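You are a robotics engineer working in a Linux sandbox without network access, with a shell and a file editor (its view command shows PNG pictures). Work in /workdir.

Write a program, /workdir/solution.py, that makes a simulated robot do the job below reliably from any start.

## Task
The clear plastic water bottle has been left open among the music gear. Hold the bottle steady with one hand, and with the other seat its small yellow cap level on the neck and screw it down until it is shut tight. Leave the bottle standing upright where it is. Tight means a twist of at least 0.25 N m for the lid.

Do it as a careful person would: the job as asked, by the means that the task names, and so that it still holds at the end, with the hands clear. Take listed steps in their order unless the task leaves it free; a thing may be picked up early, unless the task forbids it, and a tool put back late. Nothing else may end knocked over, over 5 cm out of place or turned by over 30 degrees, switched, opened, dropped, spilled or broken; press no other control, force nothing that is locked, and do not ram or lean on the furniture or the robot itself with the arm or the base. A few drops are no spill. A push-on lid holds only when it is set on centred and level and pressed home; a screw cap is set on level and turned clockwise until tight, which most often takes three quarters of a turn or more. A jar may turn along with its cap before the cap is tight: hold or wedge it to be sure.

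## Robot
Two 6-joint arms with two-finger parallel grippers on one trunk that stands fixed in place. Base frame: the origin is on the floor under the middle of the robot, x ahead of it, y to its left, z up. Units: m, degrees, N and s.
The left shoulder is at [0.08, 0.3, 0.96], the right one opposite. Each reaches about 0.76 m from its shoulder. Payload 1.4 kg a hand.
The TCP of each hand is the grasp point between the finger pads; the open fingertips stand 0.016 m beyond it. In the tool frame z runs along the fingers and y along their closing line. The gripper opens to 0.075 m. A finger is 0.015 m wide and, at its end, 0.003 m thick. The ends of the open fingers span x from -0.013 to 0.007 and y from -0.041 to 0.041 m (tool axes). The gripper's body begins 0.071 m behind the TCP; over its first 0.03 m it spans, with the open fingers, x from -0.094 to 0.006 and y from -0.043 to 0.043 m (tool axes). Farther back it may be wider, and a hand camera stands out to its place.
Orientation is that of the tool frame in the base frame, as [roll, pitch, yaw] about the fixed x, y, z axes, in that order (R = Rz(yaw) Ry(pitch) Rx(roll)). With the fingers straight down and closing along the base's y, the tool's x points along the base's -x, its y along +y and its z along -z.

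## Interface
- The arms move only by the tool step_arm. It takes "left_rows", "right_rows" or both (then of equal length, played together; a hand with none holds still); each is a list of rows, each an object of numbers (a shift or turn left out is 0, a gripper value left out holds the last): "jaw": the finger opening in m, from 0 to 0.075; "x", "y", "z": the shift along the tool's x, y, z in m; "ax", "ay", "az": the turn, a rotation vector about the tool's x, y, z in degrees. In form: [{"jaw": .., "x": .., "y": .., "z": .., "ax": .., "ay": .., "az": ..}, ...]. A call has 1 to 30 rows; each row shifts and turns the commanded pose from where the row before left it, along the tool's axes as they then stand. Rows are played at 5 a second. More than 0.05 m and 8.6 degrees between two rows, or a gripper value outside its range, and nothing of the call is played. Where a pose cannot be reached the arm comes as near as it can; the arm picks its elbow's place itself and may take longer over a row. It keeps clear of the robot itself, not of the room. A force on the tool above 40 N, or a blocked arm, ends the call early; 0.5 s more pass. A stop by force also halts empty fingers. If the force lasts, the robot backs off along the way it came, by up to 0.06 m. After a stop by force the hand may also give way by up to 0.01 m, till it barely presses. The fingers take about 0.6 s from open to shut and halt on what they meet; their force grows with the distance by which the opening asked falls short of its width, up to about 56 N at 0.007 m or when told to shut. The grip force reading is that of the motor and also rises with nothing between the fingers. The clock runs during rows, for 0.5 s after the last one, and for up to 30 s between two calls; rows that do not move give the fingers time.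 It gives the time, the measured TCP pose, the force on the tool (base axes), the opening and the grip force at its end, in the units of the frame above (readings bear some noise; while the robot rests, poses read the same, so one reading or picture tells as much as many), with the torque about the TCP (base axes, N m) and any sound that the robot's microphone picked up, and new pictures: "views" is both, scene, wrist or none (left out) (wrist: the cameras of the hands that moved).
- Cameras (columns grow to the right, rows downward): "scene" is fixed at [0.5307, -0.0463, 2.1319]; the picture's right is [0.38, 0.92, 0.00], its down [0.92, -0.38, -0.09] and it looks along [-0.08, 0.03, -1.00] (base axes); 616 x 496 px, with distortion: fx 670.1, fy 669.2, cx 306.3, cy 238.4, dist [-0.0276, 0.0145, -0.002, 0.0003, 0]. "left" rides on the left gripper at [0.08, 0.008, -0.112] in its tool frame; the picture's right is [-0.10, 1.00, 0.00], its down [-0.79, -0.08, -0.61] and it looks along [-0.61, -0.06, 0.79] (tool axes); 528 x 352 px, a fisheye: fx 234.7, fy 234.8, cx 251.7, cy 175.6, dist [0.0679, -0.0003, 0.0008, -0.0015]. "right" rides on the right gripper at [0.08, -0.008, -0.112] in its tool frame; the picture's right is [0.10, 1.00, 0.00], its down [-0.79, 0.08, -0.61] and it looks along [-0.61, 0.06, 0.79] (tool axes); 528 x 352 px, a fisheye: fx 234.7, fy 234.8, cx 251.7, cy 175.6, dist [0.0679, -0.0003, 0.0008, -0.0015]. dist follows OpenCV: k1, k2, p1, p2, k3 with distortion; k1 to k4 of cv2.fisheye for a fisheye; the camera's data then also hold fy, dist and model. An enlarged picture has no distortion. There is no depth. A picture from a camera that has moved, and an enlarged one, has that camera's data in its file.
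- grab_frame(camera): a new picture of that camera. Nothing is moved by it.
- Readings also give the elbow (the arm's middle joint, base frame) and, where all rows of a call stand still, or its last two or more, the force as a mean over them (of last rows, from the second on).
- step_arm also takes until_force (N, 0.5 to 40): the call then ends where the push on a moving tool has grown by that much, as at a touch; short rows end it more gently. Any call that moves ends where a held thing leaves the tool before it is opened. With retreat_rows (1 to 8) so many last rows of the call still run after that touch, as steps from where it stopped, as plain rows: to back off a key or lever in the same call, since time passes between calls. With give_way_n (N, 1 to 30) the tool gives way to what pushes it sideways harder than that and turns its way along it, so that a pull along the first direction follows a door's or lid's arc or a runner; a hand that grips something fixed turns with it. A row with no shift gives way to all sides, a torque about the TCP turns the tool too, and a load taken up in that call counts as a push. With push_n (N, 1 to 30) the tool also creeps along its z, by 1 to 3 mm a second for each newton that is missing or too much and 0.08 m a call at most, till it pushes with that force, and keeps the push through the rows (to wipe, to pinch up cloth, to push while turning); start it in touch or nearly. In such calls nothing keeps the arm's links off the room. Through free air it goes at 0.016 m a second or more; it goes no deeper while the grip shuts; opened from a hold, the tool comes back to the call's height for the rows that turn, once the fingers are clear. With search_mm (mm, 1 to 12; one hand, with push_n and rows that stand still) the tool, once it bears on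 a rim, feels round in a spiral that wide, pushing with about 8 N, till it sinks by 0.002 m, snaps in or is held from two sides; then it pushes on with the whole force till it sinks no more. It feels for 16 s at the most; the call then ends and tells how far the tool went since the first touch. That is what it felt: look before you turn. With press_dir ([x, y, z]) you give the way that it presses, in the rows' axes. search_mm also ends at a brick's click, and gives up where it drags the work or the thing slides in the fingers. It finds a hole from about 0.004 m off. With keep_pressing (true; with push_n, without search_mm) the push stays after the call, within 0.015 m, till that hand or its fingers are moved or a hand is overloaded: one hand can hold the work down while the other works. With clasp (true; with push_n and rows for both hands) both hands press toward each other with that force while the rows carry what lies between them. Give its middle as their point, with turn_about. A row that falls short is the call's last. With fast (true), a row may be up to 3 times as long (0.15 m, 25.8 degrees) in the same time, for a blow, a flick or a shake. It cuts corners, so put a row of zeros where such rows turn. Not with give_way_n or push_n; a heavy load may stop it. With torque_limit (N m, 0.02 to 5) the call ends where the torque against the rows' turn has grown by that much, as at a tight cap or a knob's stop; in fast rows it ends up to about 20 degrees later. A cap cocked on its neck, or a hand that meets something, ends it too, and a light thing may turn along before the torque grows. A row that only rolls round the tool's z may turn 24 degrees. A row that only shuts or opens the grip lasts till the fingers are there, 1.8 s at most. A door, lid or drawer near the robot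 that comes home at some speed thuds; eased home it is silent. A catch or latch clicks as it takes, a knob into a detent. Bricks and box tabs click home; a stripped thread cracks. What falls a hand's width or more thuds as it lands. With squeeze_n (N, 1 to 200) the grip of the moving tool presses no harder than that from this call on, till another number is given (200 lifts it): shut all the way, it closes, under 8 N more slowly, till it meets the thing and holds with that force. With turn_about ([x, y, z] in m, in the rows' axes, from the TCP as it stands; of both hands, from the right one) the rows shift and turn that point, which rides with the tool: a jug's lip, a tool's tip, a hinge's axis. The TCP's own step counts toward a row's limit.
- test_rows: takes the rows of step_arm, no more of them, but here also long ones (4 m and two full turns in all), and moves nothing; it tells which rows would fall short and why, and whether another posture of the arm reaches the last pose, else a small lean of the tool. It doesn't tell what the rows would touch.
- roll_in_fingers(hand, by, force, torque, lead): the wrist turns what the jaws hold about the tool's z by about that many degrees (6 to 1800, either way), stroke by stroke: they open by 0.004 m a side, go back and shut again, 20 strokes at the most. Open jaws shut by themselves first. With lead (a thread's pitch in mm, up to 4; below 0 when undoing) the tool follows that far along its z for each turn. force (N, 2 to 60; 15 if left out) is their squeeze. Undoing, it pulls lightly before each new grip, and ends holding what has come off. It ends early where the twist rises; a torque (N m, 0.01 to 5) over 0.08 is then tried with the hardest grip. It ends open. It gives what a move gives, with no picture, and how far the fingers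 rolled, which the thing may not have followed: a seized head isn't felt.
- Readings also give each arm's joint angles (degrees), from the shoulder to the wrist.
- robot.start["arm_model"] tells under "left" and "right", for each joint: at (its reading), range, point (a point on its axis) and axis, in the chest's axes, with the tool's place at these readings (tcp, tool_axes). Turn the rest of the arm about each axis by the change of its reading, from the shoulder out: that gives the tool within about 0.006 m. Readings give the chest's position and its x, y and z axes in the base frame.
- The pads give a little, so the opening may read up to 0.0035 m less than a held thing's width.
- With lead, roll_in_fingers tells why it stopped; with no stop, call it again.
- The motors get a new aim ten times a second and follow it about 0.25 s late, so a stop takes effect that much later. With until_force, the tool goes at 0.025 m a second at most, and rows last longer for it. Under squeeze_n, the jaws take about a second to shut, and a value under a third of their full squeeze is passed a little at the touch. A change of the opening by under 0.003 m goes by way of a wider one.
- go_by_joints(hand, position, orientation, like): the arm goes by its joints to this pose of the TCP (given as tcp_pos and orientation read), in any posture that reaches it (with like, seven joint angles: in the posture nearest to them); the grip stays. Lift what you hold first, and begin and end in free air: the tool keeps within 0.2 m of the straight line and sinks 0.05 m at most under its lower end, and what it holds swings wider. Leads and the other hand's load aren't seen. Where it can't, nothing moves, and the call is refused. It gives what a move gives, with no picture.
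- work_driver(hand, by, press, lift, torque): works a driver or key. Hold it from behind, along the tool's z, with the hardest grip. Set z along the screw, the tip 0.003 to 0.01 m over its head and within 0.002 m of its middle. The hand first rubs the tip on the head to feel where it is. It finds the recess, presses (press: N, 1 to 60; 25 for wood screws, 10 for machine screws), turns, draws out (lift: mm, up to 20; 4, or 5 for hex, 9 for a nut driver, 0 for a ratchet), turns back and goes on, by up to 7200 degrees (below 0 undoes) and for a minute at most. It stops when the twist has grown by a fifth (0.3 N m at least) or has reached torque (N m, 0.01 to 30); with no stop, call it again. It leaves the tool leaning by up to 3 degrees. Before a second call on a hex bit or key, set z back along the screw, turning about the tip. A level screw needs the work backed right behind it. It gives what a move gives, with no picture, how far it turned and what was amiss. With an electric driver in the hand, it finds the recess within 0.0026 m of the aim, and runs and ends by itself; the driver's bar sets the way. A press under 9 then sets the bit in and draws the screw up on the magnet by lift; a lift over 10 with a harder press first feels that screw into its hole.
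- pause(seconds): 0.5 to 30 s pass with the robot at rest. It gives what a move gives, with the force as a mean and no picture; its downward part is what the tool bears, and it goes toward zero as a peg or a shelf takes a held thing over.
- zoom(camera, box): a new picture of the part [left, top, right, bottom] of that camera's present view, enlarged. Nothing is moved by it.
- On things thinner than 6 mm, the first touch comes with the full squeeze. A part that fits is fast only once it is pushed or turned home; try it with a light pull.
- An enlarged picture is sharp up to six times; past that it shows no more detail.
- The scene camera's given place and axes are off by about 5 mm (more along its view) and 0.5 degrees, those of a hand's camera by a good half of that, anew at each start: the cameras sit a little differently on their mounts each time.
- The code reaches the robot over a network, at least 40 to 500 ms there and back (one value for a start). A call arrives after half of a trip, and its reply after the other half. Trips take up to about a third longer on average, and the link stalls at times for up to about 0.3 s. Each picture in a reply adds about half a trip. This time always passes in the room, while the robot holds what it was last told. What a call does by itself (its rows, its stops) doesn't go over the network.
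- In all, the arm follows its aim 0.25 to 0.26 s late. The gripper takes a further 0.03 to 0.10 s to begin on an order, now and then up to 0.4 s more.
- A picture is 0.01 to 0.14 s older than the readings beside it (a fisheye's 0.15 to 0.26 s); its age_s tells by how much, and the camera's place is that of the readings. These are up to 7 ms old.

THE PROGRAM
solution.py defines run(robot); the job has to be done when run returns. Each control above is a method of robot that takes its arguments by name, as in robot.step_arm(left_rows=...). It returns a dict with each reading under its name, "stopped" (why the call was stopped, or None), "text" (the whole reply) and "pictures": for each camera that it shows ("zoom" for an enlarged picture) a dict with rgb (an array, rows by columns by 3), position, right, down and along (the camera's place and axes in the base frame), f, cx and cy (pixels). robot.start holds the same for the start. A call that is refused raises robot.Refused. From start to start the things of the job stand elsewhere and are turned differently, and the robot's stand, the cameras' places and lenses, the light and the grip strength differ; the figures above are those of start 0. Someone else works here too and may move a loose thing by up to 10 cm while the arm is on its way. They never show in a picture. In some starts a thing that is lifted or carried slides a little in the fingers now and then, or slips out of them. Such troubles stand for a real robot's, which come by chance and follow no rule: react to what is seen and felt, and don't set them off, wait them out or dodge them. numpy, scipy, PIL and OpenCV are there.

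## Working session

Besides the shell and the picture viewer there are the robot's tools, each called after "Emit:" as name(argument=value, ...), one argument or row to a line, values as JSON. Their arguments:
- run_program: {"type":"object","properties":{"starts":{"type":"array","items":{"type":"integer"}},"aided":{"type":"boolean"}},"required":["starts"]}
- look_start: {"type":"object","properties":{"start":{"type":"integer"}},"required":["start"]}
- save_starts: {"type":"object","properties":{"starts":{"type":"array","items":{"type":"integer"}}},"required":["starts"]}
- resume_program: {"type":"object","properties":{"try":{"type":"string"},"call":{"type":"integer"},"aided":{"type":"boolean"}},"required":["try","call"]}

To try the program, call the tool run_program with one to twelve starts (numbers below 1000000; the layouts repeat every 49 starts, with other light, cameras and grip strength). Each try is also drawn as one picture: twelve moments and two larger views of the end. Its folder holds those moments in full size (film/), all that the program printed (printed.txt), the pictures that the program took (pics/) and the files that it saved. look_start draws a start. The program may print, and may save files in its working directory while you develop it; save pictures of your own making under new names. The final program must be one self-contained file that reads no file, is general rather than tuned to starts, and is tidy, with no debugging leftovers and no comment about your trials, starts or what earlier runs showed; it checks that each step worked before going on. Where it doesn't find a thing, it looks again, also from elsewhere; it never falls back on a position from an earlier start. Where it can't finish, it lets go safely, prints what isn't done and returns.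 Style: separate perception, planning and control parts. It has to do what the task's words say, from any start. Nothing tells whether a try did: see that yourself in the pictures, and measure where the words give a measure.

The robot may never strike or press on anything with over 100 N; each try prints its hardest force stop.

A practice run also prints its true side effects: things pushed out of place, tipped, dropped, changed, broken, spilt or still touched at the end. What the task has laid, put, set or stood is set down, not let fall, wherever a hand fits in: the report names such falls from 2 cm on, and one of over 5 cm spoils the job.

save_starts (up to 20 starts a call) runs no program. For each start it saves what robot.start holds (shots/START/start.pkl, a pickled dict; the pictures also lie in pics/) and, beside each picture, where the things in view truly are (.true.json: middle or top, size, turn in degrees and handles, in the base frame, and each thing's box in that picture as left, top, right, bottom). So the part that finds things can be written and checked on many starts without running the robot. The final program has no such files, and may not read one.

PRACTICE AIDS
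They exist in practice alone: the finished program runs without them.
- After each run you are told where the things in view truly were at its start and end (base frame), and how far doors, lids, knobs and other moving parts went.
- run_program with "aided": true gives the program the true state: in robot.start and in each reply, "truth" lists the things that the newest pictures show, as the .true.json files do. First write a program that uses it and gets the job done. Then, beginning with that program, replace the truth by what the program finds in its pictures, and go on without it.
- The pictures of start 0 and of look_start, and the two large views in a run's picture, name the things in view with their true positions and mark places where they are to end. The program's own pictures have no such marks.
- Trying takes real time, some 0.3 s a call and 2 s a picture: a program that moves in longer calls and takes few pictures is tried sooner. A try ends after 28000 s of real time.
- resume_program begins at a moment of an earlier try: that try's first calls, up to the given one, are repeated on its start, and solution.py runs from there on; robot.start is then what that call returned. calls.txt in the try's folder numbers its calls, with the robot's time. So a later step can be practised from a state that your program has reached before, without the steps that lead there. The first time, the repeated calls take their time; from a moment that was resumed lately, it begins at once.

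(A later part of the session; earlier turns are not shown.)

```bash
cd /workdir && ls && ls dev src && wc -l src/*.py && cat dev/build.sh && cat src/a_head.py src/b_percep.py
```

```text
__pycache__
dev
pics
runs
shots
solution.py
src
start0
dev:
build.sh
cases.py
dbg.py
e1.py
e10.py
e11.py
e12.py
e2.py
e3.py
e4.py
e5.py
e6.py
e7.py
e8.py
e9.py
feat.py
fingers.py
kin.py
last.sh
lay.py
lib0.py
m1.png
m2.png
mont.py
ov.py
pics.py
pinchsteps.py
reach.py
rect.py
safe_024.py
show.py
stop.py
sum.sh
summ.py
t.png
t_b.py
t_desk.py
t_fit.py
t_leads.py
t_leads2.py
t_m.py
t_m2.py
t_m3.py
t_ov2.py
t_plan.py
t_s20.py
t_search.py
t_spots.py
t_top.py
t_var.py
t_var2.py
tile.py

src:
a_head.py
b_percep.py
c_kin.py
d_plan.py
e_ctrl.py
f_job.py
  112 src/a_head.py
  343 src/b_percep.py
   47 src/c_kin.py
  238 src/d_plan.py
  223 src/e_ctrl.py
  443 src/f_job.py
 1406 total
#!/bin/bash
# build.sh [extra.py]: debug build;  build.sh final: clean build
cd /workdir
if [ "$1" = final ]; then cat src/[a-f]*.py | grep -v '#D$' > solution.py
else cat src/[a-f]*.py dev/dbg.py ${1:+dev/$1} > solution.py; fi
python3 -m py_compile solution.py && wc -l solution.py
"""Screw the yellow cap onto the water bottle: one hand holds the bottle, the other caps it."""
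from contextlib import suppress
from dataclasses import dataclass, replace
from functools import cached_property, partial
from itertools import product

import cv2
import numpy as np
from scipy import ndimage
from scipy.spatial.transform import Rotation

UP = np.array([0.0, 0.0, 1.0])
HANDS = ("left", "right")

# Sizes in m. Heights on the bottle count from its foot, those on the cap from its open rim.
TABLE_Z = 0.75
BOTTLE_RADIUS = 0.032
LABEL_RADIUS, LABEL_LOW, LABEL_HIGH = 0.0316, 0.0654, 0.114
RING_RADIUS, RING_LOW, RING_HIGH = 0.0155, 0.198, 0.2023
LIP_HEIGHT, ROUND_NECK, RIM_SEATED, RIM_TIGHT = 0.213, 0.211, 0.2066, 0.2035
CAP_RADIUS, CAP_HEIGHT = 0.016, 0.013
CAP_PROFILE = ((0.0156, 0.0), (0.0159, 0.0006), (0.0156, 0.0105), (0.0150, 0.0122), (0.0138, 0.0130))
SEARCH_X, SEARCH_Y = (0.25, 0.85), (-0.35, 0.35)
# A finger's outline from its back round the tip to its pad: tool x, y beyond the pad's face, and z.
FINGER_CORNERS = np.array([[6.8, 17.6, -37.7], [6.2, 7.5, -12.3], [6.0, 2.65, 15.8], [4.9, 0.2, 15.6],
                           [-5.0, 0.0, 15.2], [-17.6, 0.0, 1.0], [-48.0, 2.1, -32.7]]) / 1000


# ---------------------------------------------------------------- geometry

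def unit(v):
    return v / np.linalg.norm(v, axis=-1, keepdims=True)


def turn(rotvec):
    return Rotation.from_rotvec(rotvec).as_matrix()


def rotvec_of(matrix):
    return Rotation.from_matrix(matrix).as_rotvec()


def turn_between(a, b):
    """The shortest turn that takes direction a to direction b."""
    axis = np.cross(a, b)
    size = np.linalg.norm(axis)
    return np.eye(3) if size < 1e-9 else turn(axis / size * np.arctan2(size, a @ b))


def angle_between(a, b):
    return np.degrees(np.arctan2(np.linalg.norm(np.cross(a, b)), a @ b))


def heading(azimuth):
    return np.array([np.cos(np.radians(azimuth)), np.sin(np.radians(azimuth)), 0.0])


def azimuth_of(v):
    return np.degrees(np.arctan2(v[1], v[0]))


def tool_axes(azimuth, lean):
    """Tool axes with a level closing line and the fingers leaning from the plumb line toward the azimuth."""
    ahead, s, c = heading(azimuth), np.sin(np.radians(lean)), np.cos(np.radians(lean))
    return np.column_stack([-c * ahead - s * UP, heading(azimuth + 90), s * ahead - c * UP])


@dataclass
class Pose:
    """A place and a set of axes."""
    p: np.ndarray
    R: np.ndarray

    def __matmul__(self, other):
        return Pose(self.point(other.p), self.R @ other.R)

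    def point(self, local):
        return self.p + np.asarray(local) @ self.R.T

    def inverse(self):
        return Pose(-self.R.T @ self.p, self.R.T)

    def moved(self, shift):
        return Pose(self.p + shift, self.R)

    def spun(self, about, degrees):
        """This pose turned round the axis of another."""
        return about @ Pose(np.zeros(3), turn(np.radians(degrees) * UP)) @ about.inverse() @ self

    def toward(self, other, share):
        return Pose(self.p + share * (other.p - self.p), turn(share * rotvec_of(other.R @ self.R.T)) @ self.R)

    def gap_to(self, other):
        """Distance in m and angle in degrees."""
        return np.linalg.norm(other.p - self.p), np.degrees(np.linalg.norm(rotvec_of(other.R @ self.R.T)))

    @property
    def axis(self):
        return self.R[:, 2]


def line(start, end, stride, swing):
    """Poses from one to the other, at most stride (m) and swing (degrees) apart, without the first."""
    distance, angle = start.gap_to(end)
    count = max(1, int(np.ceil(max(distance / stride, angle / swing))))
    return [start.toward(end, (i + 1) / count) for i in range(count)]


def upright(place, axis=UP):
    """The pose of a round thing with this foot and axis."""
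    return Pose(np.array(place, float), turn_between(UP, axis))


# ---------------------------------------------------------------- perception: pictures

class View:
    """A picture with its camera."""

    def __init__(self, picture, offset=0.0):
        self.rgb = picture["rgb"].astype(np.float32)
        self.eye = np.array(picture["position"], float) + offset
        self.axes = np.array([picture["right"], picture["down"], picture["along"]], float)
        self.focal = np.array([picture["f"], picture.get("fy", picture["f"])])
        self.middle = np.array([picture["cx"], picture["cy"]])
        self.dist = picture.get("dist")
        self.fisheye = picture.get("model") == "fisheye"
        self.size = np.array(self.rgb.shape[1::-1])

    def project(self, points):
        x, y, z = np.moveaxis((np.asarray(points) - self.eye) @ self.axes.T, -1, 0)
        if self.fisheye:
            r = np.maximum(np.hypot(x, y), 1e-9)
            t = np.minimum(np.arctan2(r, z), 1.5)
            gain = t * np.polyval([*self.dist[::-1], 1.0], t * t) / r
            x, y = x * gain, y * gain
        else:
            x, y = x / np.maximum(z, 1e-3), y / np.maximum(z, 1e-3)
            if self.dist is not None:
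                k1, k2, p1, p2, k3 = self.dist
                r2 = np.minimum(x * x + y * y, 3.0)
                gain = np.polyval([k3, k2, k1, 1.0], r2)
                x, y = (x * gain + 2 * p1 * x * y + p2 * (r2 + 2 * x * x),
                        y * gain + 2 * p2 * x * y + p1 * (r2 + 2 * y * y))
        return np.stack([x, y], -1) * self.focal + self.middle

    def shows(self, pixels, border=2):
        return np.all((pixels >= border) & (pixels <= self.size - 1 - border), axis=-1)

    def scale(self, point):
        """Pixels per metre across the line of sight at this point."""
        across = unit(np.cross(point - self.eye, self.axes[1]))
        return np.linalg.norm(self.project(point + 1e-3 * across) - self.project(point)) / 1e-3

    @cached_property
    def smooth(self):
        return cv2.GaussianBlur(self.rgb, (0, 0), 1.0 if self.dist is None else 0.6)

    @cached_property
    def hues(self):
        """How yellow, how green and how bright each pixel is, on a logarithmic scale."""
        red, green, blue = np.moveaxis(np.log(self.smooth + 4.0), -1, 0)
        bright = np.log(self.smooth.mean(axis=2) + 6.0)
        return np.dstack([1.5 * green - blue - 0.5 * red, green - red, bright])


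def sample(image, pixels):
    """Values of an image between its pixels; the pixels come as rows by columns by 2."""
    pixels = np.asarray(pixels, np.float32)
    return cv2.remap(image, pixels[..., 0], pixels[..., 1], cv2.INTER_LINEAR, borderMode=cv2.BORDER_REPLICATE)


# ---------------------------------------------------------------- perception: outlines of the things

# How much an edge is told by the end of yellow, of green, of brightness, and by a step in brightness either way.
YELLOW, GREEN, DARK = (3.3, 0.0, 0.0, 0.0), (0.0, 6.0, 0.0, 0.0), (0.0, 0.0, -2.0, 0.0)
SHADE, YELLOW_OR_SHADE, FAINT_YELLOW = (0.0, 0.0, 0.0, 2.0), (3.3, 0.0, 0.0, 1.5), (5.0, 0.0, 0.0, 0.0)


@dataclass
class Edge:
    """Points of an outline in its thing's frame, with their outward normals in the picture."""
    points: np.ndarray
    normals: np.ndarray
    colour: tuple
    width: float

    def part(self, chosen, colour):
        return Edge(self.points[chosen], self.normals[chosen], colour, self.width)


def arc(view, pose, radius, height, half_angle, count):
    """Points on a circle round the thing's axis, centred on the side that faces the camera."""
    eye = pose.inverse().point(view.eye)
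    angles = np.arctan2(eye[1], eye[0]) + np.radians(np.linspace(-half_angle, half_angle, count))
    return np.column_stack([radius * np.cos(angles), radius * np.sin(angles), np.full(count, height)])


def edge_along(view, pose, points, outward, colour, width):
    pixels = view.project(pose.point(points))
    normals = unit(np.gradient(pixels, axis=0)[:, ::-1] * [1, -1])
    side = np.sum(normals * (view.project(pose.point(points + 1e-3 * outward)) - pixels))
    return Edge(points, normals * np.sign(side), colour, width)


def silhouette(view, pose, profile, count, colour, width):
    """The outline of a convex thing that is given by the radii and heights of its profile."""
    points = np.vstack([arc(view, pose, r, h, 178, 90) for r, h in profile])
    pixels = view.project(pose.point(points))
    hull = cv2.convexHull(pixels.astype(np.float32), returnPoints=False)[:, 0]
    hull = np.append(hull, hull[0])
    run = np.append(0, np.cumsum(np.linalg.norm(np.diff(pixels[hull], axis=0), axis=1)))
    stations = (np.arange(count) + 0.5) * run[-1] / count

    def at(values, where):
        return np.column_stack([np.interp(where % run[-1], run, column) for column in values[hull].T])

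    step = 0.004 * run[-1]
    normals = unit(at(pixels, stations + step) - at(pixels, stations - step))[:, ::-1] * [1, -1]
    side = np.sum(normals * (at(pixels, stations) - pixels.mean(axis=0)))
    return Edge(at(points, stations), normals * np.sign(side), colour, width)


def cap_top(view, pose, colour):
    """The near edge of the cap's top. Seen from low down, the top mirrors the room and its far edge is faint."""
    return edge_along(view, pose, arc(view, pose, CAP_PROFILE[-1][0], CAP_HEIGHT + 0.0002, 60, 40), UP, colour, 0.0012)


def cap_outline(view, pose):
    if unit(pose.inverse().point(view.eye))[2] > 0.5:
        return [silhouette(view, pose, CAP_PROFILE, 120, YELLOW, 0.003)]
    return [silhouette(view, pose, CAP_PROFILE, 120, YELLOW_OR_SHADE, 0.003), cap_top(view, pose, FAINT_YELLOW)]


def held_cap_outline(view, pose):
    """The cap level with the hand's camera: its rim, its flanks and its near top edge."""
    whole = silhouette(view, pose, CAP_PROFILE, 130, YELLOW_OR_SHADE, 0.0012)
    return [whole.part(whole.points[:, 2] < CAP_HEIGHT - 0.0015, YELLOW_OR_SHADE), cap_top(view, pose, YELLOW_OR_SHADE)]


def ring_outline(view, pose):
    """The yellow ring below the bottle's thread, seen from above or from the side."""
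    whole = silhouette(view, pose, ((RING_RADIUS, RING_LOW), (RING_RADIUS, RING_HIGH - 0.0003)), 130, YELLOW, 0.0015)
    sight = unit(pose.inverse().point(view.eye) - RING_HIGH * UP)
    if sight[2] > 0.8:
        return [whole]
    facing = whole.points[:, :2] @ unit(sight[:2]) / RING_RADIUS
    clear = (facing > -0.35) & ((whole.points[:, 2] < RING_HIGH - 0.0005) | (facing < 0.1))
    top = arc(view, pose, RING_RADIUS - 0.0006 * (sight[2] > 0), RING_HIGH - 0.00015, 60, 24)
    edges = [whole.part(clear & (facing < 0.35), YELLOW_OR_SHADE), whole.part(clear & (facing >= 0.35), FAINT_YELLOW),
             edge_along(view, pose, top, UP, FAINT_YELLOW, 0.0015)]
    return [edge for edge in edges if len(edge.points)]


def label_outline(view, pose):
    """The label's green borders and its flanks."""
    edges = [edge_along(view, pose, arc(view, pose, LABEL_RADIUS, height, 72, 36), outward, GREEN, 0.0014)
             for height, outward in ((LABEL_HIGH, UP), (LABEL_LOW, -UP))]
    reach = np.linalg.norm(pose.inverse().point(view.eye)[:2])
    for flank in arc(view, pose, LABEL_RADIUS, 0.0, np.degrees(np.arccos(min(LABEL_RADIUS / reach, 1.0))), 2):
        points = flank + np.outer(np.linspace(LABEL_LOW + 0.001, LABEL_HIGH - 0.001, 24), UP)
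        edges.append(edge_along(view, pose, points, unit(flank), SHADE, 0.0014))
    return edges


def bottle_outline(view, pose):
    """The label and the ring, seen from below the ring."""
    top = arc(view, pose, RING_RADIUS, RING_HIGH, 80, 36)
    return [*label_outline(view, pose), edge_along(view, pose, top, UP, YELLOW, 0.0015)]


def finger_outline(view, pose, gap):
    """The two dark fingers as the hand's own camera sees them."""
    edges = []
    for side in (1, -1):
        corners = (FINGER_CORNERS + [0.0, gap / 2, 0.0]) * [1, side, 1]
        for a, b, count in zip(corners, corners[1:], (15, 18, 3, 6, 9, 12)):
            points = np.linspace(a, b, count + 2)[1:-1]
            outward = unit(points.mean(axis=0) - corners[1:6].mean(axis=0))
            edges.append(edge_along(view, pose, points, outward, DARK, 0.0012))
    return edges


# ---------------------------------------------------------------- perception: fitting an outline

# The share of an outline that must lie on clear edges for a fit to count, and for it to need no second opinion.
FAIR_SUPPORT, SURE_SUPPORT = 0.45, 0.7


@dataclass
class Fit:
    pose: Pose
    support: float
    foot: np.ndarray = None


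def contrast(view, edge, pixels, normals, step):
    """How clearly the edge's colour ends at each pixel, as a share of a clear edge."""
    drop = sample(view.hues, pixels - step * normals) - sample(view.hues, pixels + step * normals)
    return drop @ np.array(edge.colour[:3], np.float32) + edge.colour[3] * np.abs(drop[..., 2])


def slide(view, outline, pose, pivot, reach):
    """Try the outline at places across the line of sight; return the best score and its pose."""
    centre = pose.point(pivot)
    sight = unit(centre - view.eye)
    across = unit(np.cross(sight, view.axes[1]))
    edges = outline(view, pose)
    pitch = max(0.7 * min(edge.width for edge in edges), reach / 28)
    steps = np.arange(-reach, reach + pitch, pitch)
    shifts = np.stack(np.meshgrid(steps, steps), -1).reshape(-1, 2) @ np.array([across, np.cross(sight, across)])
    scores = 0.0
    for edge in edges:
        pixels = view.project(pose.point(edge.points[::3]) + shifts[:, None])
        clear = contrast(view, edge, pixels, edge.normals[::3], max(0.6 * edge.width, 0.8 * pitch) * view.scale(centre))
        scores = scores + (np.tanh(clear) * view.shows(pixels)).sum(axis=1)
    return scores.max(), pose.moved(shifts[scores.argmax()])


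def find_edges(view, edge, pixels, reach, fine):
    """Where the edge lies along each normal, in pixels, and how clear it is."""
    steps = np.arange(-reach, reach + 0.25, 0.5)
    line = pixels[:, None] + steps[None, :, None] * edge.normals[:, None]
    normals = edge.normals[:, None]
    clear = contrast(view, edge, line, normals, 2.0 if view.dist is None else 1.0)
    response = np.maximum(clear, 0)
    if fine:
        change = np.linalg.norm(sample(view.smooth, line - normals) - sample(view.smooth, line + normals), axis=-1)
        response = change * np.minimum(response, 0.3)
    response = ndimage.gaussian_filter1d(response, 1.0, axis=1)
    peak = np.clip((response * np.exp(-0.4 * (steps / reach) ** 2)).argmax(axis=1), 1, len(steps) - 2)
    rows = np.arange(len(peak))
    low, mid, high = (response[rows, peak + k] for k in (-1, 0, 1))
    offset = steps[peak] + 0.5 * np.clip((high - low) / np.maximum(2 * (2 * mid - low - high), 1e-9), -1, 1)
    return offset, np.clip(clear[rows, peak] * 2.0, 0, 1) * view.shows(pixels, 4)


def nudged(pose, pivot, step):
    """The pose shifted by step[:3] and tilted about its pivot by step[3:]."""
    R = pose.R @ turn([step[3], step[4], 0.0])
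    return Pose(pose.point(pivot) + step[:3] - R @ pivot, R)


def refine(view, outline, pose, pivot, spread, tilt, prior=None):
    """Pull the outline onto the picture's edges, holding it near the prior by spread (m) and tilt (degrees)."""
    prior = pose if prior is None else prior
    stiffness = 1.0 / np.append(np.broadcast_to(spread, 3), np.radians(np.broadcast_to(tilt, 2)))
    scale = view.scale(pose.point(pivot))
    least = 3.0 if view.dist is None else 2.0
    for stage, reach in enumerate((0.002, 0.0015, 0.001, 0.0006, 0.0004, 0.0003, 0.0003)):
        reach = max(reach * scale, least)
        edges = outline(view, pose)
        points = np.vstack([edge.points for edge in edges])
        normals = np.vstack([edge.normals for edge in edges])
        pixels = view.project(pose.point(points))
        found = [find_edges(view, edge, view.project(pose.point(edge.points)), reach, stage > 3) for edge in edges]
        offsets, clear = (np.concatenate(part) for part in zip(*found))
        slopes = np.column_stack([np.sum((view.project(nudged(pose, pivot, 1e-4 * d).point(points)) - pixels) * normals, 1)
                                  for d in np.eye(5)]) / 1e-4
        back = np.append(prior.point(pivot) - pose.point(pivot), (pose.R.T @ np.cross(pose.axis, prior.axis))[:2])
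        step = np.zeros(5)
        for width in np.geomspace(reach, max(reach / 4, 0.7), 5):
            weights = clear / (1 + ((offsets - slopes @ step) / width) ** 2) ** 2 / (2 * width) ** 2
            step = np.linalg.solve(slopes.T @ (weights[:, None] * slopes) + np.diag(stiffness ** 2),
                                   slopes.T @ (weights * offsets) + stiffness ** 2 * back)
        pose = nudged(pose, pivot, step)
    return Fit(pose, float(np.mean(clear * (np.abs(offsets - slopes @ step) < max(0.00025 * scale, 1.2)))))


def trial_tilts(tilt, extent):
    """Tilts in radians that cover a range of so many degrees, the finer the larger the thing."""
    count = 0 if tilt < 2 else max(1, round(np.radians(tilt) * extent / 0.0035))
    return np.arange(-count, count + 1) * np.radians(tilt) / (count + 0.5)


def fit_outline(view, outline, prior, height, reach, depth, tilt):
    """Find a thing within reach (m) across the view, depth (m) along it and tilt (degrees) of its prior pose."""
    pivot = height * UP
    sight = unit(prior.point(pivot) - view.eye)
    stride = 0.04 * np.linalg.norm(prior.point(pivot) - view.eye)
    depths = np.linspace(-depth, depth, 2 * int(np.ceil(depth / stride)) + 1)
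    extent = max(np.linalg.norm(edge.points - pivot, axis=1).max() for edge in outline(view, prior))
    tilts = product(*(trial_tilts(part, extent) for part in np.broadcast_to(tilt, 2)))
    trials = [slide(view, outline, nudged(prior, pivot, np.append(d * sight, t)), pivot, reach) for t in tilts for d in depths]
    trials.sort(key=lambda trial: -trial[0])
    fits = [refine(view, outline, pose, pivot, max(reach, depth), tilt, prior) for _, pose in trials[:6]]
    return max(fits, key=lambda fit: fit.support)


def found(view, outline, prior, height, reach, tilt):
    """The pose of a thing near the camera if the picture shows it clearly enough, else None."""
    fit = fit_outline(view, outline, prior, height, reach, 0.75 * reach, tilt)
    if fit.support < SURE_SUPPORT:
        again = fit_outline(view, outline, fit.pose, height, 0.008, 0.008, np.multiply(tilt, 1.3))
        fit = again if again.support > fit.support + 0.05 else fit
    say('fit', outline.__name__, fit.support, fit.pose.p, fit.pose.p - prior.p, np.radians(fit.pose.axis[:2] * 3.283))  #D
    return upright(fit.pose.p, fit.pose.axis) if fit.support >= FAIR_SUPPORT else None


# ---------------------------------------------------------------- perception: searching a wide picture

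@dataclass(frozen=True)
class Mark:
    """A part of a thing to know it by: its outline, the height of its middle over the desk, and a bound on its width."""
    outline: object
    height: float
    width: float


CAP, LABEL = Mark(cap_outline, 0.0065, 0.05), Mark(label_outline, 0.09, 0.09)
RING, CAPPED_RING = Mark(ring_outline, 0.2, 0.018), Mark(ring_outline, 0.2, 0.05)


def yellow_spots(view, mark, count):
    """Places at the mark's height where the view shows something like it, clearest first."""
    pitch = 0.0015
    x, y = np.meshgrid(np.arange(*SEARCH_X, pitch), np.arange(*SEARCH_Y, pitch), indexing="ij")
    places = np.stack([x, y, np.full_like(x, TABLE_Z + mark.height)], -1)
    pixels = view.project(places)
    seen = view.shows(pixels)
    if not seen.any():
        return places[seen]
    yellow = sample(view.hues, pixels)[..., 0] * seen
    disc = cv2.getStructuringElement(cv2.MORPH_ELLIPSE, (int(mark.width / pitch) | 1,) * 2)
    ground = np.maximum(cv2.morphologyEx(yellow, cv2.MORPH_OPEN, disc), np.percentile(yellow[seen], 80))
    score = ndimage.gaussian_filter(np.clip(yellow - ground - 0.05, 0, 0.7), 0.012 / pitch)
    peaks = (score == ndimage.maximum_filter(score, 21)) & (score > 0.001)
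    return places[peaks][np.argsort(-score[peaks])[:count]]


def at_height(view, point, z, across, along):
    """Move a seen point to its known height, by the shares that errors across and along the sight may have in it."""
    sight = unit(point - view.eye)
    way = across ** 2 * UP + (along ** 2 - across ** 2) * sight[2] * sight
    return point + way * (z - point[2]) / way[2]


def bare_desk(view, cap, foot):
    """A test whether the view shows bare desk along a way, judged by the desk's colour round the cap."""
    def discs(places, radii):
        return np.vstack([places + r * heading(azimuth) for r in radii for azimuth in range(0, 360, 30)])

    def colours(points):
        heights = np.linspace(0.0, LIP_HEIGHT, 9)[:, None, None]
        sights = points + (view.eye - points) * heights / (view.eye[2] - TABLE_Z)
        in_sight = np.linalg.norm((sights - foot)[..., :2], axis=-1).min(axis=0) > BOTTLE_RADIUS + 0.012
        pixels = view.project(points[in_sight & (np.linalg.norm(points - cap, axis=1) > 2 * CAP_RADIUS)])
        return sample(view.hues, pixels[None])[0] if len(pixels) > 20 and view.shows(pixels).mean() > 0.7 else None

    def is_clear(way):
        seen = colours(np.vstack([discs(way, (0.012,)), discs(way[-1:], (0.024, 0.036))]))
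        return desk is not None and seen is not None and np.any(np.abs(seen - desk) > [0.13, 0.12, 0.8], axis=1).mean() < 0.05

    around = colours(discs(cap[None], (0.04, 0.055, 0.07)))
    desk = None if around is None else np.median(around, axis=0)
    return is_clear
```

```bash
cd /workdir && cat src/c_kin.py src/d_plan.py
```

```text
# ---------------------------------------------------------------- planning: the arm's model

BASES = {"left": np.array([0.06, 0.3, 0.96]), "right": np.array([0.06, -0.3, 0.96])}
SHOULDER_OUT, UPPER_ARM, FOREARM, WRIST_LINK = 0.02, 0.264, 0.2523, 0.0739
WRIST_TO_TCP = np.array([0.044, 0.0, 0.1663])
# The joints, in degrees: swing, shoulder, elbow bend, wrist pitch, wrist yaw, roll.
JOINT_LOW = np.array([-140.0, -85.0, 0.0, -70.0, -85.0, -115.0])
JOINT_HIGH = np.array([140.0, 115.0, 158.0, 99.0, 85.0, 115.0])


def arm_chain(hand, joints):
    """The places of the elbow and of the wrist's pitch joint, and the tool's pose."""
    swing, shoulder, elbow, pitch, yaw, roll = np.radians(joints)
    out = heading(joints[0])
    angles = np.cumsum([shoulder, elbow, pitch])
    links = np.array([UPPER_ARM, FOREARM, WRIST_LINK])[:, None] * (np.outer(np.sin(angles), out) + np.outer(np.cos(angles), UP))
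    places = BASES[hand] + SHOULDER_OUT * out + np.cumsum(links, axis=0)
    R = turn(swing * UP) @ Rotation.from_euler("YXZ", [angles[2], yaw, roll]).as_matrix()
    return places[0], places[1], Pose(places[2] + R @ WRIST_TO_TCP, R)


def joints_for(hand, pose):
    """The joint angles for a tool pose, or None if it lies beyond the arm's length."""
    wrist = pose.p - pose.R @ WRIST_TO_TCP - BASES[hand]
    swing = np.arctan2(wrist[1], wrist[0])
    c, s = np.cos(swing), np.sin(swing)
    R = np.array([[c, s, 0], [-s, c, 0], [0, 0, 1]]) @ pose.R
    slope = np.arctan2(R[0, 2], R[2, 2]) % (2 * np.pi)
    out = np.hypot(*wrist[:2]) - SHOULDER_OUT - WRIST_LINK * np.sin(slope)
    up = wrist[2] - WRIST_LINK * np.cos(slope)
    cosine = (out ** 2 + up ** 2 - UPPER_ARM ** 2 - FOREARM ** 2) / (2 * UPPER_ARM * FOREARM)
    if abs(cosine) > 1:
        return None
    elbow = np.arccos(cosine)
    shoulder = np.arctan2(out, up) - np.arctan2(FOREARM * np.sin(elbow), UPPER_ARM + FOREARM * cosine)
    return np.degrees([swing, shoulder, elbow, slope - shoulder - elbow, -np.arcsin(R[1, 2]), np.arctan2(R[1, 0], R[1, 1])])


def slack(hand, pose):
    """How far, in m, a tool pose lies inside what the arm can do; below 0 it lies outside."""
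    joints = joints_for(hand, pose)
    if joints is None:
        return -0.05
    to_stretch = (UPPER_ARM + FOREARM) * (1 - np.cos(np.radians(joints[2]) / 2))
    to_stops = np.delete(np.append(joints - JOINT_LOW, JOINT_HIGH - joints), 2).min()
    return float(min(to_stretch - 0.003, 0.003 * to_stops))


# ---------------------------------------------------------------- planning: poses and room

TIP = np.array([0.0065, 0.0, 0.016])
TIP_OVER_RIM = 0.0028
PINCH_OPENING, LOOSE_OPENING, WIDE_OPENING = 0.044, 0.055, 0.075
HOLD_LEAN, HOLD_HEIGHT, HOLD_RUN_UP = 80.0, 0.1, 0.06
LOOK_LIFT, SLIDE_LIFT = 0.05, 0.01
TRAVEL_Z = TABLE_Z + LIP_HEIGHT + 0.07
AMPLE, ENOUGH, SCANT = 0.03, 0.012, -0.012
HANDS_APART, FAIR_STROKE, LONGEST_STROKE = 62.0, 25.0, 70.0
PICK_LEANS, TURN_LEANS = (45.0, 50.0, 54.0), (54.0, 50.0, 58.0, 62.0)
# Posts for the left hand, as x, y, inward azimuth and lean; the right hand's are their mirror images.
LOOKOUTS = ((0.36, 0.25, 45, 40), (0.47, 0.28, 65, 45), (0.32, 0.14, 20, 28), (0.5, 0.2, 20, 32))


def other(hand):
    return HANDS[1 - HANDS.index(hand)]


def side_of(hand):
    return 1 if hand == "left" else -1


def natural_azimuth(hand, place):
    return azimuth_of(place - BASES[hand])


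def lookout_pose(hand, post):
    """Poses high over the desk and out of the other arm's way; the first is also the hand's place of rest."""
    x, y, azimuth, lean = LOOKOUTS[post]
    return Pose(np.array([x, side_of(hand) * y, TRAVEL_Z + 0.04]), tool_axes(-side_of(hand) * azimuth, lean))


def within_reach(hand, pose):
    """The pose, drawn toward the shoulder as far as is needed."""
    inward = -heading(natural_azimuth(hand, pose.p))
    poses = [pose.moved(back * inward) for back in np.arange(0.0, 0.15, 0.01)]
    return next((pose for pose in poses if slack(hand, pose) >= ENOUGH), pose)


def waiting_pose(hand, foot, lean):
    """Beside the bottle and over it, out of the way of the hand that comes to hold it."""
    azimuth = natural_azimuth(hand, foot)
    place = foot + 0.09 * heading(azimuth + 90 * side_of(hand))
    return within_reach(hand, Pose(np.append(place[:2], TRAVEL_Z), tool_axes(azimuth, lean)))


@dataclass
class Pinch:
    """A way to pinch the cap by its flanks. A bank tips the hand sideways; a short pinch ends before the cap's axis."""
    hand: str
    azimuth: float
    lean: float
    bank: float = 0.0
    short: float = -0.001

    def pose(self, cap, lift=0.0):
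        ahead = heading(self.azimuth)
        R = cap.R @ turn(np.radians(self.bank) * ahead) @ tool_axes(self.azimuth, self.lean)
        height = lift + TIP_OVER_RIM + 0.00022 * abs(self.bank)
        return Pose(cap.point(height * UP - self.short * ahead) - R @ TIP, R)


def between_pads(cap, tool):
    """The cap's pose as the pads allow it: free to tip about their closing line, which becomes its y axis, and no more."""
    y = tool.R[:, 1]
    z = unit(cap.axis - (cap.axis @ y) * y)
    return Pose(cap.point(CAP.height * UP) - CAP.height * z, np.column_stack([np.cross(y, z), y, z]))


def placing(tool, grasp, goal):
    """The pose nearest in bearing to the tool's that brings the cap, held as it is, to the goal's place and axis."""
    R = turn_between(tool.R @ grasp.axis, goal.axis) @ tool.R
    return Pose(goal.p - R @ grasp.p, R)


def hold_pose(bottle, azimuth, back=0.0, lift=0.0):
    """The tool's pose for holding the bottle by its label, or behind and above that."""
    return bottle @ Pose((HOLD_HEIGHT + lift) * UP + (0.002 - back) * heading(azimuth), tool_axes(azimuth, HOLD_LEAN))


def hand_balls():
    """Balls that cover a hand that is open for the cap: rows of x, y, z and radius in the tool frame."""
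    side = PINCH_OPENING / 2
    half = [(0.0, side, 0.012, 0.004), (0.0, side, -0.012, 0.008), (-0.02, side, -0.012, 0.008)]
    half += [(x, side + 0.008, -0.038, 0.010) for x in (-0.003, -0.02, -0.04)]
    half += [(x, side + 0.018, -0.062, 0.012) for x in (-0.006, -0.025, -0.044, -0.06)]
    half += [(x, 0.03, -0.086, 0.015) for x in (-0.008, -0.03, -0.055, -0.08)]
    middle = [(-0.044, 0.0, -0.12, 0.035), (-0.044, 0.0, -0.166, 0.04), (-0.1, 0.0, -0.166, 0.035),
              (0.03, 0.0, -0.12, 0.022), (0.082, 0.0, -0.115, 0.028)]
    return np.array(half + middle + [(x, -y, z, r) for x, y, z, r in half])


HAND_BALLS = hand_balls()


def bottle_room(hand, pose, foot):
    """The least distance between the bottle and a pinching hand with its forearm."""
    balls = np.column_stack([pose.point(HAND_BALLS[:, :3]), HAND_BALLS[:, 3]])
    joints = joints_for(hand, pose)
    if joints is not None:
        elbow, wrist, _ = arm_chain(hand, joints)
        balls = np.vstack([balls, np.column_stack([np.linspace(elbow, wrist, 9), np.full(9, 0.038)])])
    out, up = np.hypot(*(balls[:, :2] - foot[:2]).T), balls[:, 2] - foot[2]
    gaps = [np.hypot(np.maximum(out - radius, 0), np.maximum(up - height, 0))
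            for radius, height in ((BOTTLE_RADIUS, 0.15), (0.026, 0.175), (0.018, LIP_HEIGHT))]
    return float(np.min(np.min(gaps, axis=0) - balls[:, 3]))


def margin(hand, pose, foot):
    """The lesser of the arm's slack and of its room beside the bottle."""
    reach = slack(hand, pose)
    return reach if reach < SCANT else min(reach, bottle_room(hand, pose, foot))


# ---------------------------------------------------------------- planning: choices

def best_of(choices, worth):
    """The worth of the best choice, and that choice."""
    return max(((worth(choice), choice) for choice in choices), key=lambda pair: pair[0], default=(-1.0, None))


def best_pinch(pinches, cap, foot):
    def worth(pinch):
        sideways = abs(pinch.azimuth - natural_azimuth(pinch.hand, cap.p))
        liking = 0.00002 * sideways + 0.0001 * abs(pinch.lean - 53) + 0.0002 * abs(pinch.bank)
        return min(margin(pinch.hand, pinch.pose(cap), foot), AMPLE) - liking

    return best_of(pinches, worth)


def azimuths(hand, place, step):
    return natural_azimuth(hand, place) + np.arange(-60, 61, step)


def plan_hold(hand, foot):
    """The azimuth from which this hand takes the bottle, well to its own side."""
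    natural, bottle = natural_azimuth(hand, foot), upright(foot)

    def worth(azimuth):
        poses = [hold_pose(bottle, azimuth, back) for back in (0.0, HOLD_RUN_UP)]
        return min(*(slack(hand, pose) for pose in poses), AMPLE) - 0.0001 * abs(side_of(hand) * (natural - azimuth) - 20)

    return best_of(natural - side_of(hand) * np.arange(0, 51, 5), worth)


def longest_stroke(hand, tool, neck, hold_azimuth, least):
    """How far a tool pose can be swung clockwise round the neck with the least slack given, and from which pose on."""
    def swung(azimuth):
        return tool.spun(neck, azimuth - azimuth_of(tool.axis))

    free = [azimuth for azimuth in azimuths(hand, neck.p, 2.5)
            if side_of(hand) * (hold_azimuth - azimuth) >= HANDS_APART and slack(hand, swung(azimuth)) >= least]
    free.sort(key=lambda azimuth: abs(azimuth - natural_azimuth(hand, neck.p)))
    free = free[:int(LONGEST_STROKE / 2.5) + 1]
    return (max(free) - min(free), swung(max(free))) if free else (-1.0, None)


def plan_stroke(hand, tools, neck, hold_azimuth):
    """The longest stroke with any of these tool poses; the arm is stretched no farther than a fair stroke needs."""
    for least in (0.018, 0.012, 0.006, 0.0):
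        angle, start = max((longest_stroke(hand, tool, neck, hold_azimuth, least) for tool in tools), key=lambda pair: pair[0])
        if angle >= FAIR_STROKE:
            break
    return angle, start


def capping_margin(hand, lean, foot):
    """How well this hand can put a cap on the bottle while the other one holds it."""
    over_neck = Pinch(hand, natural_azimuth(hand, foot), lean).pose(upright(foot), LIP_HEIGHT + 0.012)
    return min(slack(hand, over_neck), plan_hold(other(hand), foot)[0] + ENOUGH)


def able_hands(foot):
    """The hands and leans that can cap the bottle: for each hand those that do so with ease, or else the best one."""
    ways = {(hand, lean): capping_margin(hand, lean, foot) for hand in HANDS for lean in PICK_LEANS}
    least = max(min(max(ways.values()), 1.5 * ENOUGH), -0.003)
    return [(hand, lean) for (hand, lean), worth in ways.items()
            if worth >= least and (worth >= AMPLE or worth == max(ways[hand, each] for each in PICK_LEANS))]


def plan_pick(cap, foot, able, step=5):
    """The best level pinch by a hand that can go on to cap the bottle."""
    return best_pinch([Pinch(hand, azimuth, lean) for hand, lean in able for azimuth in azimuths(hand, cap.p, step)], cap, foot)


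def spots_round(place):
    return [place + far * heading(azimuth) for far in (0.035, 0.06, 0.085, 0.11, 0.135) for azimuth in range(0, 360, 15)]


def plan_shift(cap, foot, able, is_clear):
    """Where the cap is hard to get at: any pinch that holds it, and a clear spot where a good pinch is easy."""
    worth, pinch = best_pinch([Pinch(hand, azimuth, 54.5, bank, 0.004) for hand in HANDS for bank in (-12, 0, 12)
                               for azimuth in azimuths(hand, cap.p, 2.5)], cap, foot)
    if worth < SCANT:
        return None, None

    def gain(spot):
        way = np.linspace(cap.p, spot, 9)[1:]
        if not is_clear(way):
            return -1.0
        margins = [margin(pinch.hand, pinch.pose(upright(place), SLIDE_LIFT), foot) for place in way]
        if min(margins) < min(worth - 0.002, ENOUGH) or margins[-1] < min(worth + 0.004, ENOUGH):
            return -1.0
        return min(plan_pick(upright(spot), foot, able, 10)[0], 0.024) - 0.03 * np.linalg.norm(spot - cap.p)

    worth_there, spot = best_of(spots_round(cap.p), gain)
    return (pinch, spot) if worth_there > -1.0 else (None, None)


def plan_return(pinch, place, foot, is_clear):
    """A spot for the held cap: the place that it came from unless that leaves the hand too little room."""
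    def worth(spot):
        return min(margin(pinch.hand, pinch.pose(upright(spot)), foot), ENOUGH) - 0.03 * np.linalg.norm(spot - place)

    return best_of([place, *(spot for spot in spots_round(place) if is_clear(spot[None]))], worth)[1]


def plan_approach(pinch, cap, foot):
    """A pose at travelling height and one just over the cap; the line between them keeps off the bottle."""
    ahead, aside = heading(pinch.azimuth), heading(pinch.azimuth + 90)

    def nearby(pose, backs, sides):
        return [pose.moved(side * aside - back * ahead) for back in backs for side in sides]

    def worth(pose, origin, way):
        reach = min(slack(pinch.hand, pose), 0.02) + 0.02
        room = min(bottle_room(pinch.hand, step, foot) for step in way)
        return min(reach, room, 0.04) - 0.05 * np.hypot(*(pose.p - origin.p)[:2])

    over = pinch.pose(cap, LOOK_LIFT)
    _, low = best_of(nearby(over, (0.0, 0.012, 0.025), np.linspace(-0.03, 0.03, 7)), lambda pose: worth(pose, over, [pose]))
    above = low.moved((TRAVEL_Z - low.p[2]) * UP)
    _, high = best_of(nearby(above, (0.0, 0.03, 0.06, 0.09, 0.12), np.linspace(-0.06, 0.06, 5)),
                      lambda pose: worth(pose, above, line(low, pose, 0.04, 90)))
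    return high, low
```

```bash
cd /workdir && cat src/e_ctrl.py
```

```text
# ---------------------------------------------------------------- control: one arm

# How far, in degrees, each joint trails its command through friction, and how far it hangs from it by its load.
JOINT_PLAY = np.array([0.21, 0.83, 0.5, 0.45, 0.28, 0.26])
JOINT_SAG = np.array([0.0, 0.0, -0.2, 0.0, 0.0, 0.0])
# The most that the elbow may turn, in degrees, for each metre of a row's stride.
ELBOW_PACE = 250.0


class Trouble(Exception):
    """A step did not work."""


class Link:
    """The robot's controls, and its newest readings."""

    def __init__(self, robot):
        self.robot, self.start, self.readings = robot, robot.start, dict(robot.start)

    def call(self, control, **arguments):
        try:
            reply = getattr(self.robot, control)(**arguments)
        except self.robot.Refused as refusal:
            raise Trouble(f"{control} was refused: {refusal}") from refusal
        self.readings.update(reply)
        return reply


class Arm:
    """One arm: its readings, the pose and the opening that it was last told, its moves, and the way by which it came in."""

    def __init__(self, link, hand):
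        self.link, self.hand = link, hand
        self.aim, self.jaw = self.pose, self.gap
        self.way_in = []
        self.at_rest = True

    def reading(self, name):
        return np.array(self.link.readings[f"{self.hand}_{name}"], float)

    @property
    def pose(self):
        return Pose(self.reading("tcp_pos"), Rotation.from_euler("xyz", self.reading("orientation"), degrees=True).as_matrix())

    @property
    def gap(self):
        return float(self.reading("finger_gap"))

    def play(self, poses, jaw=None, **options):
        """Play one row for each pose."""
        for first in range(0, len(poses), 30):
            rows, last = [], self.aim
            for pose in poses[first:first + 30]:
                step = last.inverse() @ pose
                values = [*step.p, *np.degrees(rotvec_of(step.R))]
                rows.append(dict(zip(("x", "y", "z", "ax", "ay", "az"), map(float, values))))
                last = pose
            if jaw is not None:
                rows[0]["jaw"] = self.jaw = float(jaw)
            reply = self.link.call("step_arm", **{self.hand + "_rows": rows}, **options)
            self.aim, self.at_rest = last, False
            if reply["stopped"] or "out of reach" in reply["text"]:
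                self.anchor()
            if reply["stopped"]:
                raise Trouble(reply["stopped"])

    def rest(self):
        """Wait until the arm has stopped swinging."""
        for _ in range(6):
            if not self.at_rest:
                before = self.pose
                self.link.call("pause", seconds=0.5)
                self.at_rest = self.pose.gap_to(before)[0] < 0.0005
                say('rest', self.pose.p - before.p)  #D

    def anchor(self):
        """Rows are relative, so after one that was not played out, tell the arm the pose that it is in."""
        self.rest()
        self.aim, self.at_rest = self.pose, False
        with suppress(Trouble):
            self.link.call("go_by_joints", hand=self.hand, position=self.reading("tcp_pos").tolist(),
                           orientation=self.reading("orientation").tolist(), like=self.reading("joint angles").tolist())
        say('anchored', self.pose.p - self.aim.p)  #D

    def trace(self, path, jaw=None, press=0.0):
        """Lead the reading along a path: each joint is told to run ahead by the play that its friction gives it."""
        before, told = joints_for(self.hand, self.pose), joints_for(self.hand, self.aim)
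        lead = np.zeros(6) if before is None or told is None else np.clip(told - before - JOINT_SAG, -JOINT_PLAY, JOINT_PLAY)
        aims = [self.aim]
        for pose in path:
            joints = joints_for(self.hand, pose)
            if joints is not None and before is not None:
                lead = np.clip(lead + 3.0 * (joints - before), -JOINT_PLAY, JOINT_PLAY)
                pose = arm_chain(self.hand, joints + lead + JOINT_SAG)[2]
            aims += line(aims[-1], pose.moved(-press * UP), 0.045, 8.0)
            before = joints
        was = self.pose  #D
        self.play(aims[1:] + aims[-1:], jaw)
        leads(self, was, path, press)  #D

    def move(self, target, stride=0.03, jaw=None, press=0.0):
        """Go straight by this stride, or by a shorter one where the elbow is near its stretch and would have to race."""
        path = [self.pose, *line(self.pose, target, stride / 4, 2.0)]
        bends = [0.0 if joints is None else joints[2] for joints in (joints_for(self.hand, pose) for pose in path)]
        efforts = [max(distance / stride, angle / 7.0, abs(bend) / (ELBOW_PACE * stride))
                   for (distance, angle), bend in zip(map(Pose.gap_to, path, path[1:]), np.diff(bends))]
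        run = np.append(0.0, np.cumsum(efforts))
        shares = np.interp(np.linspace(0.0, run[-1], int(run[-1]) + 2)[1:], run, np.linspace(0.0, 1.0, len(run)))
        self.trace([path[0].toward(target, share) for share in shares], jaw, press)

    def enter(self, target, stride=0.03, jaw=None):
        """Move, and note where from."""
        self.way_in.append(self.pose)
        self.move(target, stride, jaw)

    def leave(self):
        """Go back by the noted poses."""
        while self.way_in:
            self.move(self.way_in[-1], 0.012 if self.pose.gap_to(self.way_in[-1])[0] < 0.07 else 0.025)
            self.way_in.pop()

    def grip(self, squeeze):
        self.play([self.aim], 0.0, squeeze_n=squeeze)

    def release(self, opening):
        """If the fingers are shut, stop pushing and open them well clear of what they hold."""
        if self.jaw == 0.0:
            self.move(self.pose)
            self.play([self.aim], min(max(opening, self.gap + 0.012), WIDE_OPENING))

    def settle(self, target, across, height):
        """Creep until the reading lies on the target, within these distances and a degree."""
        wanted = joints_for(self.hand, target)
        for _ in range(8):
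            miss = target.p - self.pose.p
            now, told = joints_for(self.hand, self.pose), joints_for(self.hand, self.aim)
            there = np.hypot(*miss[:2]) < across and abs(miss[2]) < height and self.pose.gap_to(target)[1] < 1.0
            if there or wanted is None or now is None or told is None:
                return
            error = wanted - now
            way = np.sign(error)
            play = np.maximum(0.7 * JOINT_PLAY - way * (told - now), 0) * (np.abs(error) > 0.25 * JOINT_PLAY)
            lead = np.clip(told - now + way * play, -1.5 * JOINT_PLAY, 1.5 * JOINT_PLAY)
            aim = arm_chain(self.hand, now + lead + 0.7 * error)[2]
            self.play(line(self.aim, aim, 0.01, 5.0) + [aim])


# ---------------------------------------------------------------- control: the cameras

class Camera:
    """The fixed camera, or the one that rides on an arm."""

    def __init__(self, link, name, arm=None):
        self.link, self.name, self.arm = link, name, arm
        self.first_view = View(link.start["pictures"][name])
        self.first_pose = arm.pose if arm else None
        self.mount_error, self.mount_support = np.zeros(3), 0.0

    def offset(self):
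        return -self.arm.pose.R @ self.mount_error if self.arm else 0.0

    def hold_still(self):
        """A picture is older than the readings that give the camera's place, so it may not be taken on the move."""
        if self.arm:
            self.arm.rest()

    def wide(self):
        self.hold_still()
        return View(self.link.call("grab_frame", camera=self.name)["pictures"][self.name], self.offset())

    def close_up(self, point, radius):
        """An enlarged picture of a ball round the point, or None if that is out of view."""
        self.hold_still()
        view = self.first_view
        if self.arm:
            point = self.first_pose.point(self.arm.pose.inverse().point(point) + self.mount_error)
        pixel = view.project(point)
        if (point - view.eye) @ view.axes[2] < 0.03 or not view.shows(pixel, 0):
            return None
        half = np.clip(radius * view.scale(point), view.size[0] / 12, view.size[1] / 2 - 1)
        pixel = np.clip(pixel, half, view.size - 1 - half)
        box = [int(round(value)) for value in (*(pixel - half), *(pixel + half))]
        return View(self.link.call("zoom", camera=self.name, box=box)["pictures"]["zoom"], self.offset())

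    def calibrate(self):
        """Learn from the fingers how far the camera sits off its stated place."""
        self.hold_still()
        tool = self.arm.pose
        fit = fit_outline(self.close_up(tool.p, 0.055), partial(finger_outline, gap=self.arm.gap), tool, 0.0, 0.012, 0.01, 0.3)
        if fit.support > self.mount_support:
            self.mount_error, self.mount_support = self.mount_error + tool.inverse().point(fit.pose.p), fit.support

    def measure(self, outline, prior, height, radius, reach, tilt):
        """The pose of a thing near the hand, or None."""
        view = self.close_up(prior.point(height * UP), radius + reach)
        return None if view is None else found(view, outline, prior, height, reach, tilt)

    def sight(self, mark, prior, reach=0.012):
        """From afar: the fit of the cap or the bottle if it stands at about this pose, else None."""
        if mark is not CAP and self.arm:
            mark, reach = LABEL, reach + 0.015
        middle = prior.point(mark.height * UP)
        view = self.close_up(middle, max(0.05, mark.width / 2 + reach))
        if view is None:
            return None
        depth, errors = (0.12 * np.linalg.norm(middle - view.eye), (0.05, 0.025)) if self.arm else (0.04, (0.009, 0.03))
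        fit = fit_outline(view, mark.outline, prior, mark.height, reach, depth, 4.0)
        fit.foot = at_height(view, fit.pose.point(mark.height * UP), TABLE_Z + mark.height, *errors) - mark.height * UP
        say('sight', self.name, mark.outline.__name__, fit.support, prior.p, fit.pose.p, fit.foot)  #D
        return fit if fit.support >= FAIR_SUPPORT else None

    def search(self, mark, not_at=None):
        """From afar: the best fit of the cap or the bottle anywhere on the desk but in line with a given point."""
        view = None if self.arm else self.close_up(np.array([np.mean(SEARCH_X), 0.0, TABLE_Z + 0.15]), 0.25)
        view, fits = view or self.wide(), []
        for spot in yellow_spots(view, mark, 5):
            if not_at is None or np.linalg.norm(np.cross(unit(spot - view.eye), not_at - view.eye)) > 0.012:
                fits += filter(None, [self.sight(mark, upright(spot - mark.height * UP))])
                if fits and fits[-1].support > SURE_SUPPORT:
                    break
        return max(fits, key=lambda fit: fit.support, default=None)
```

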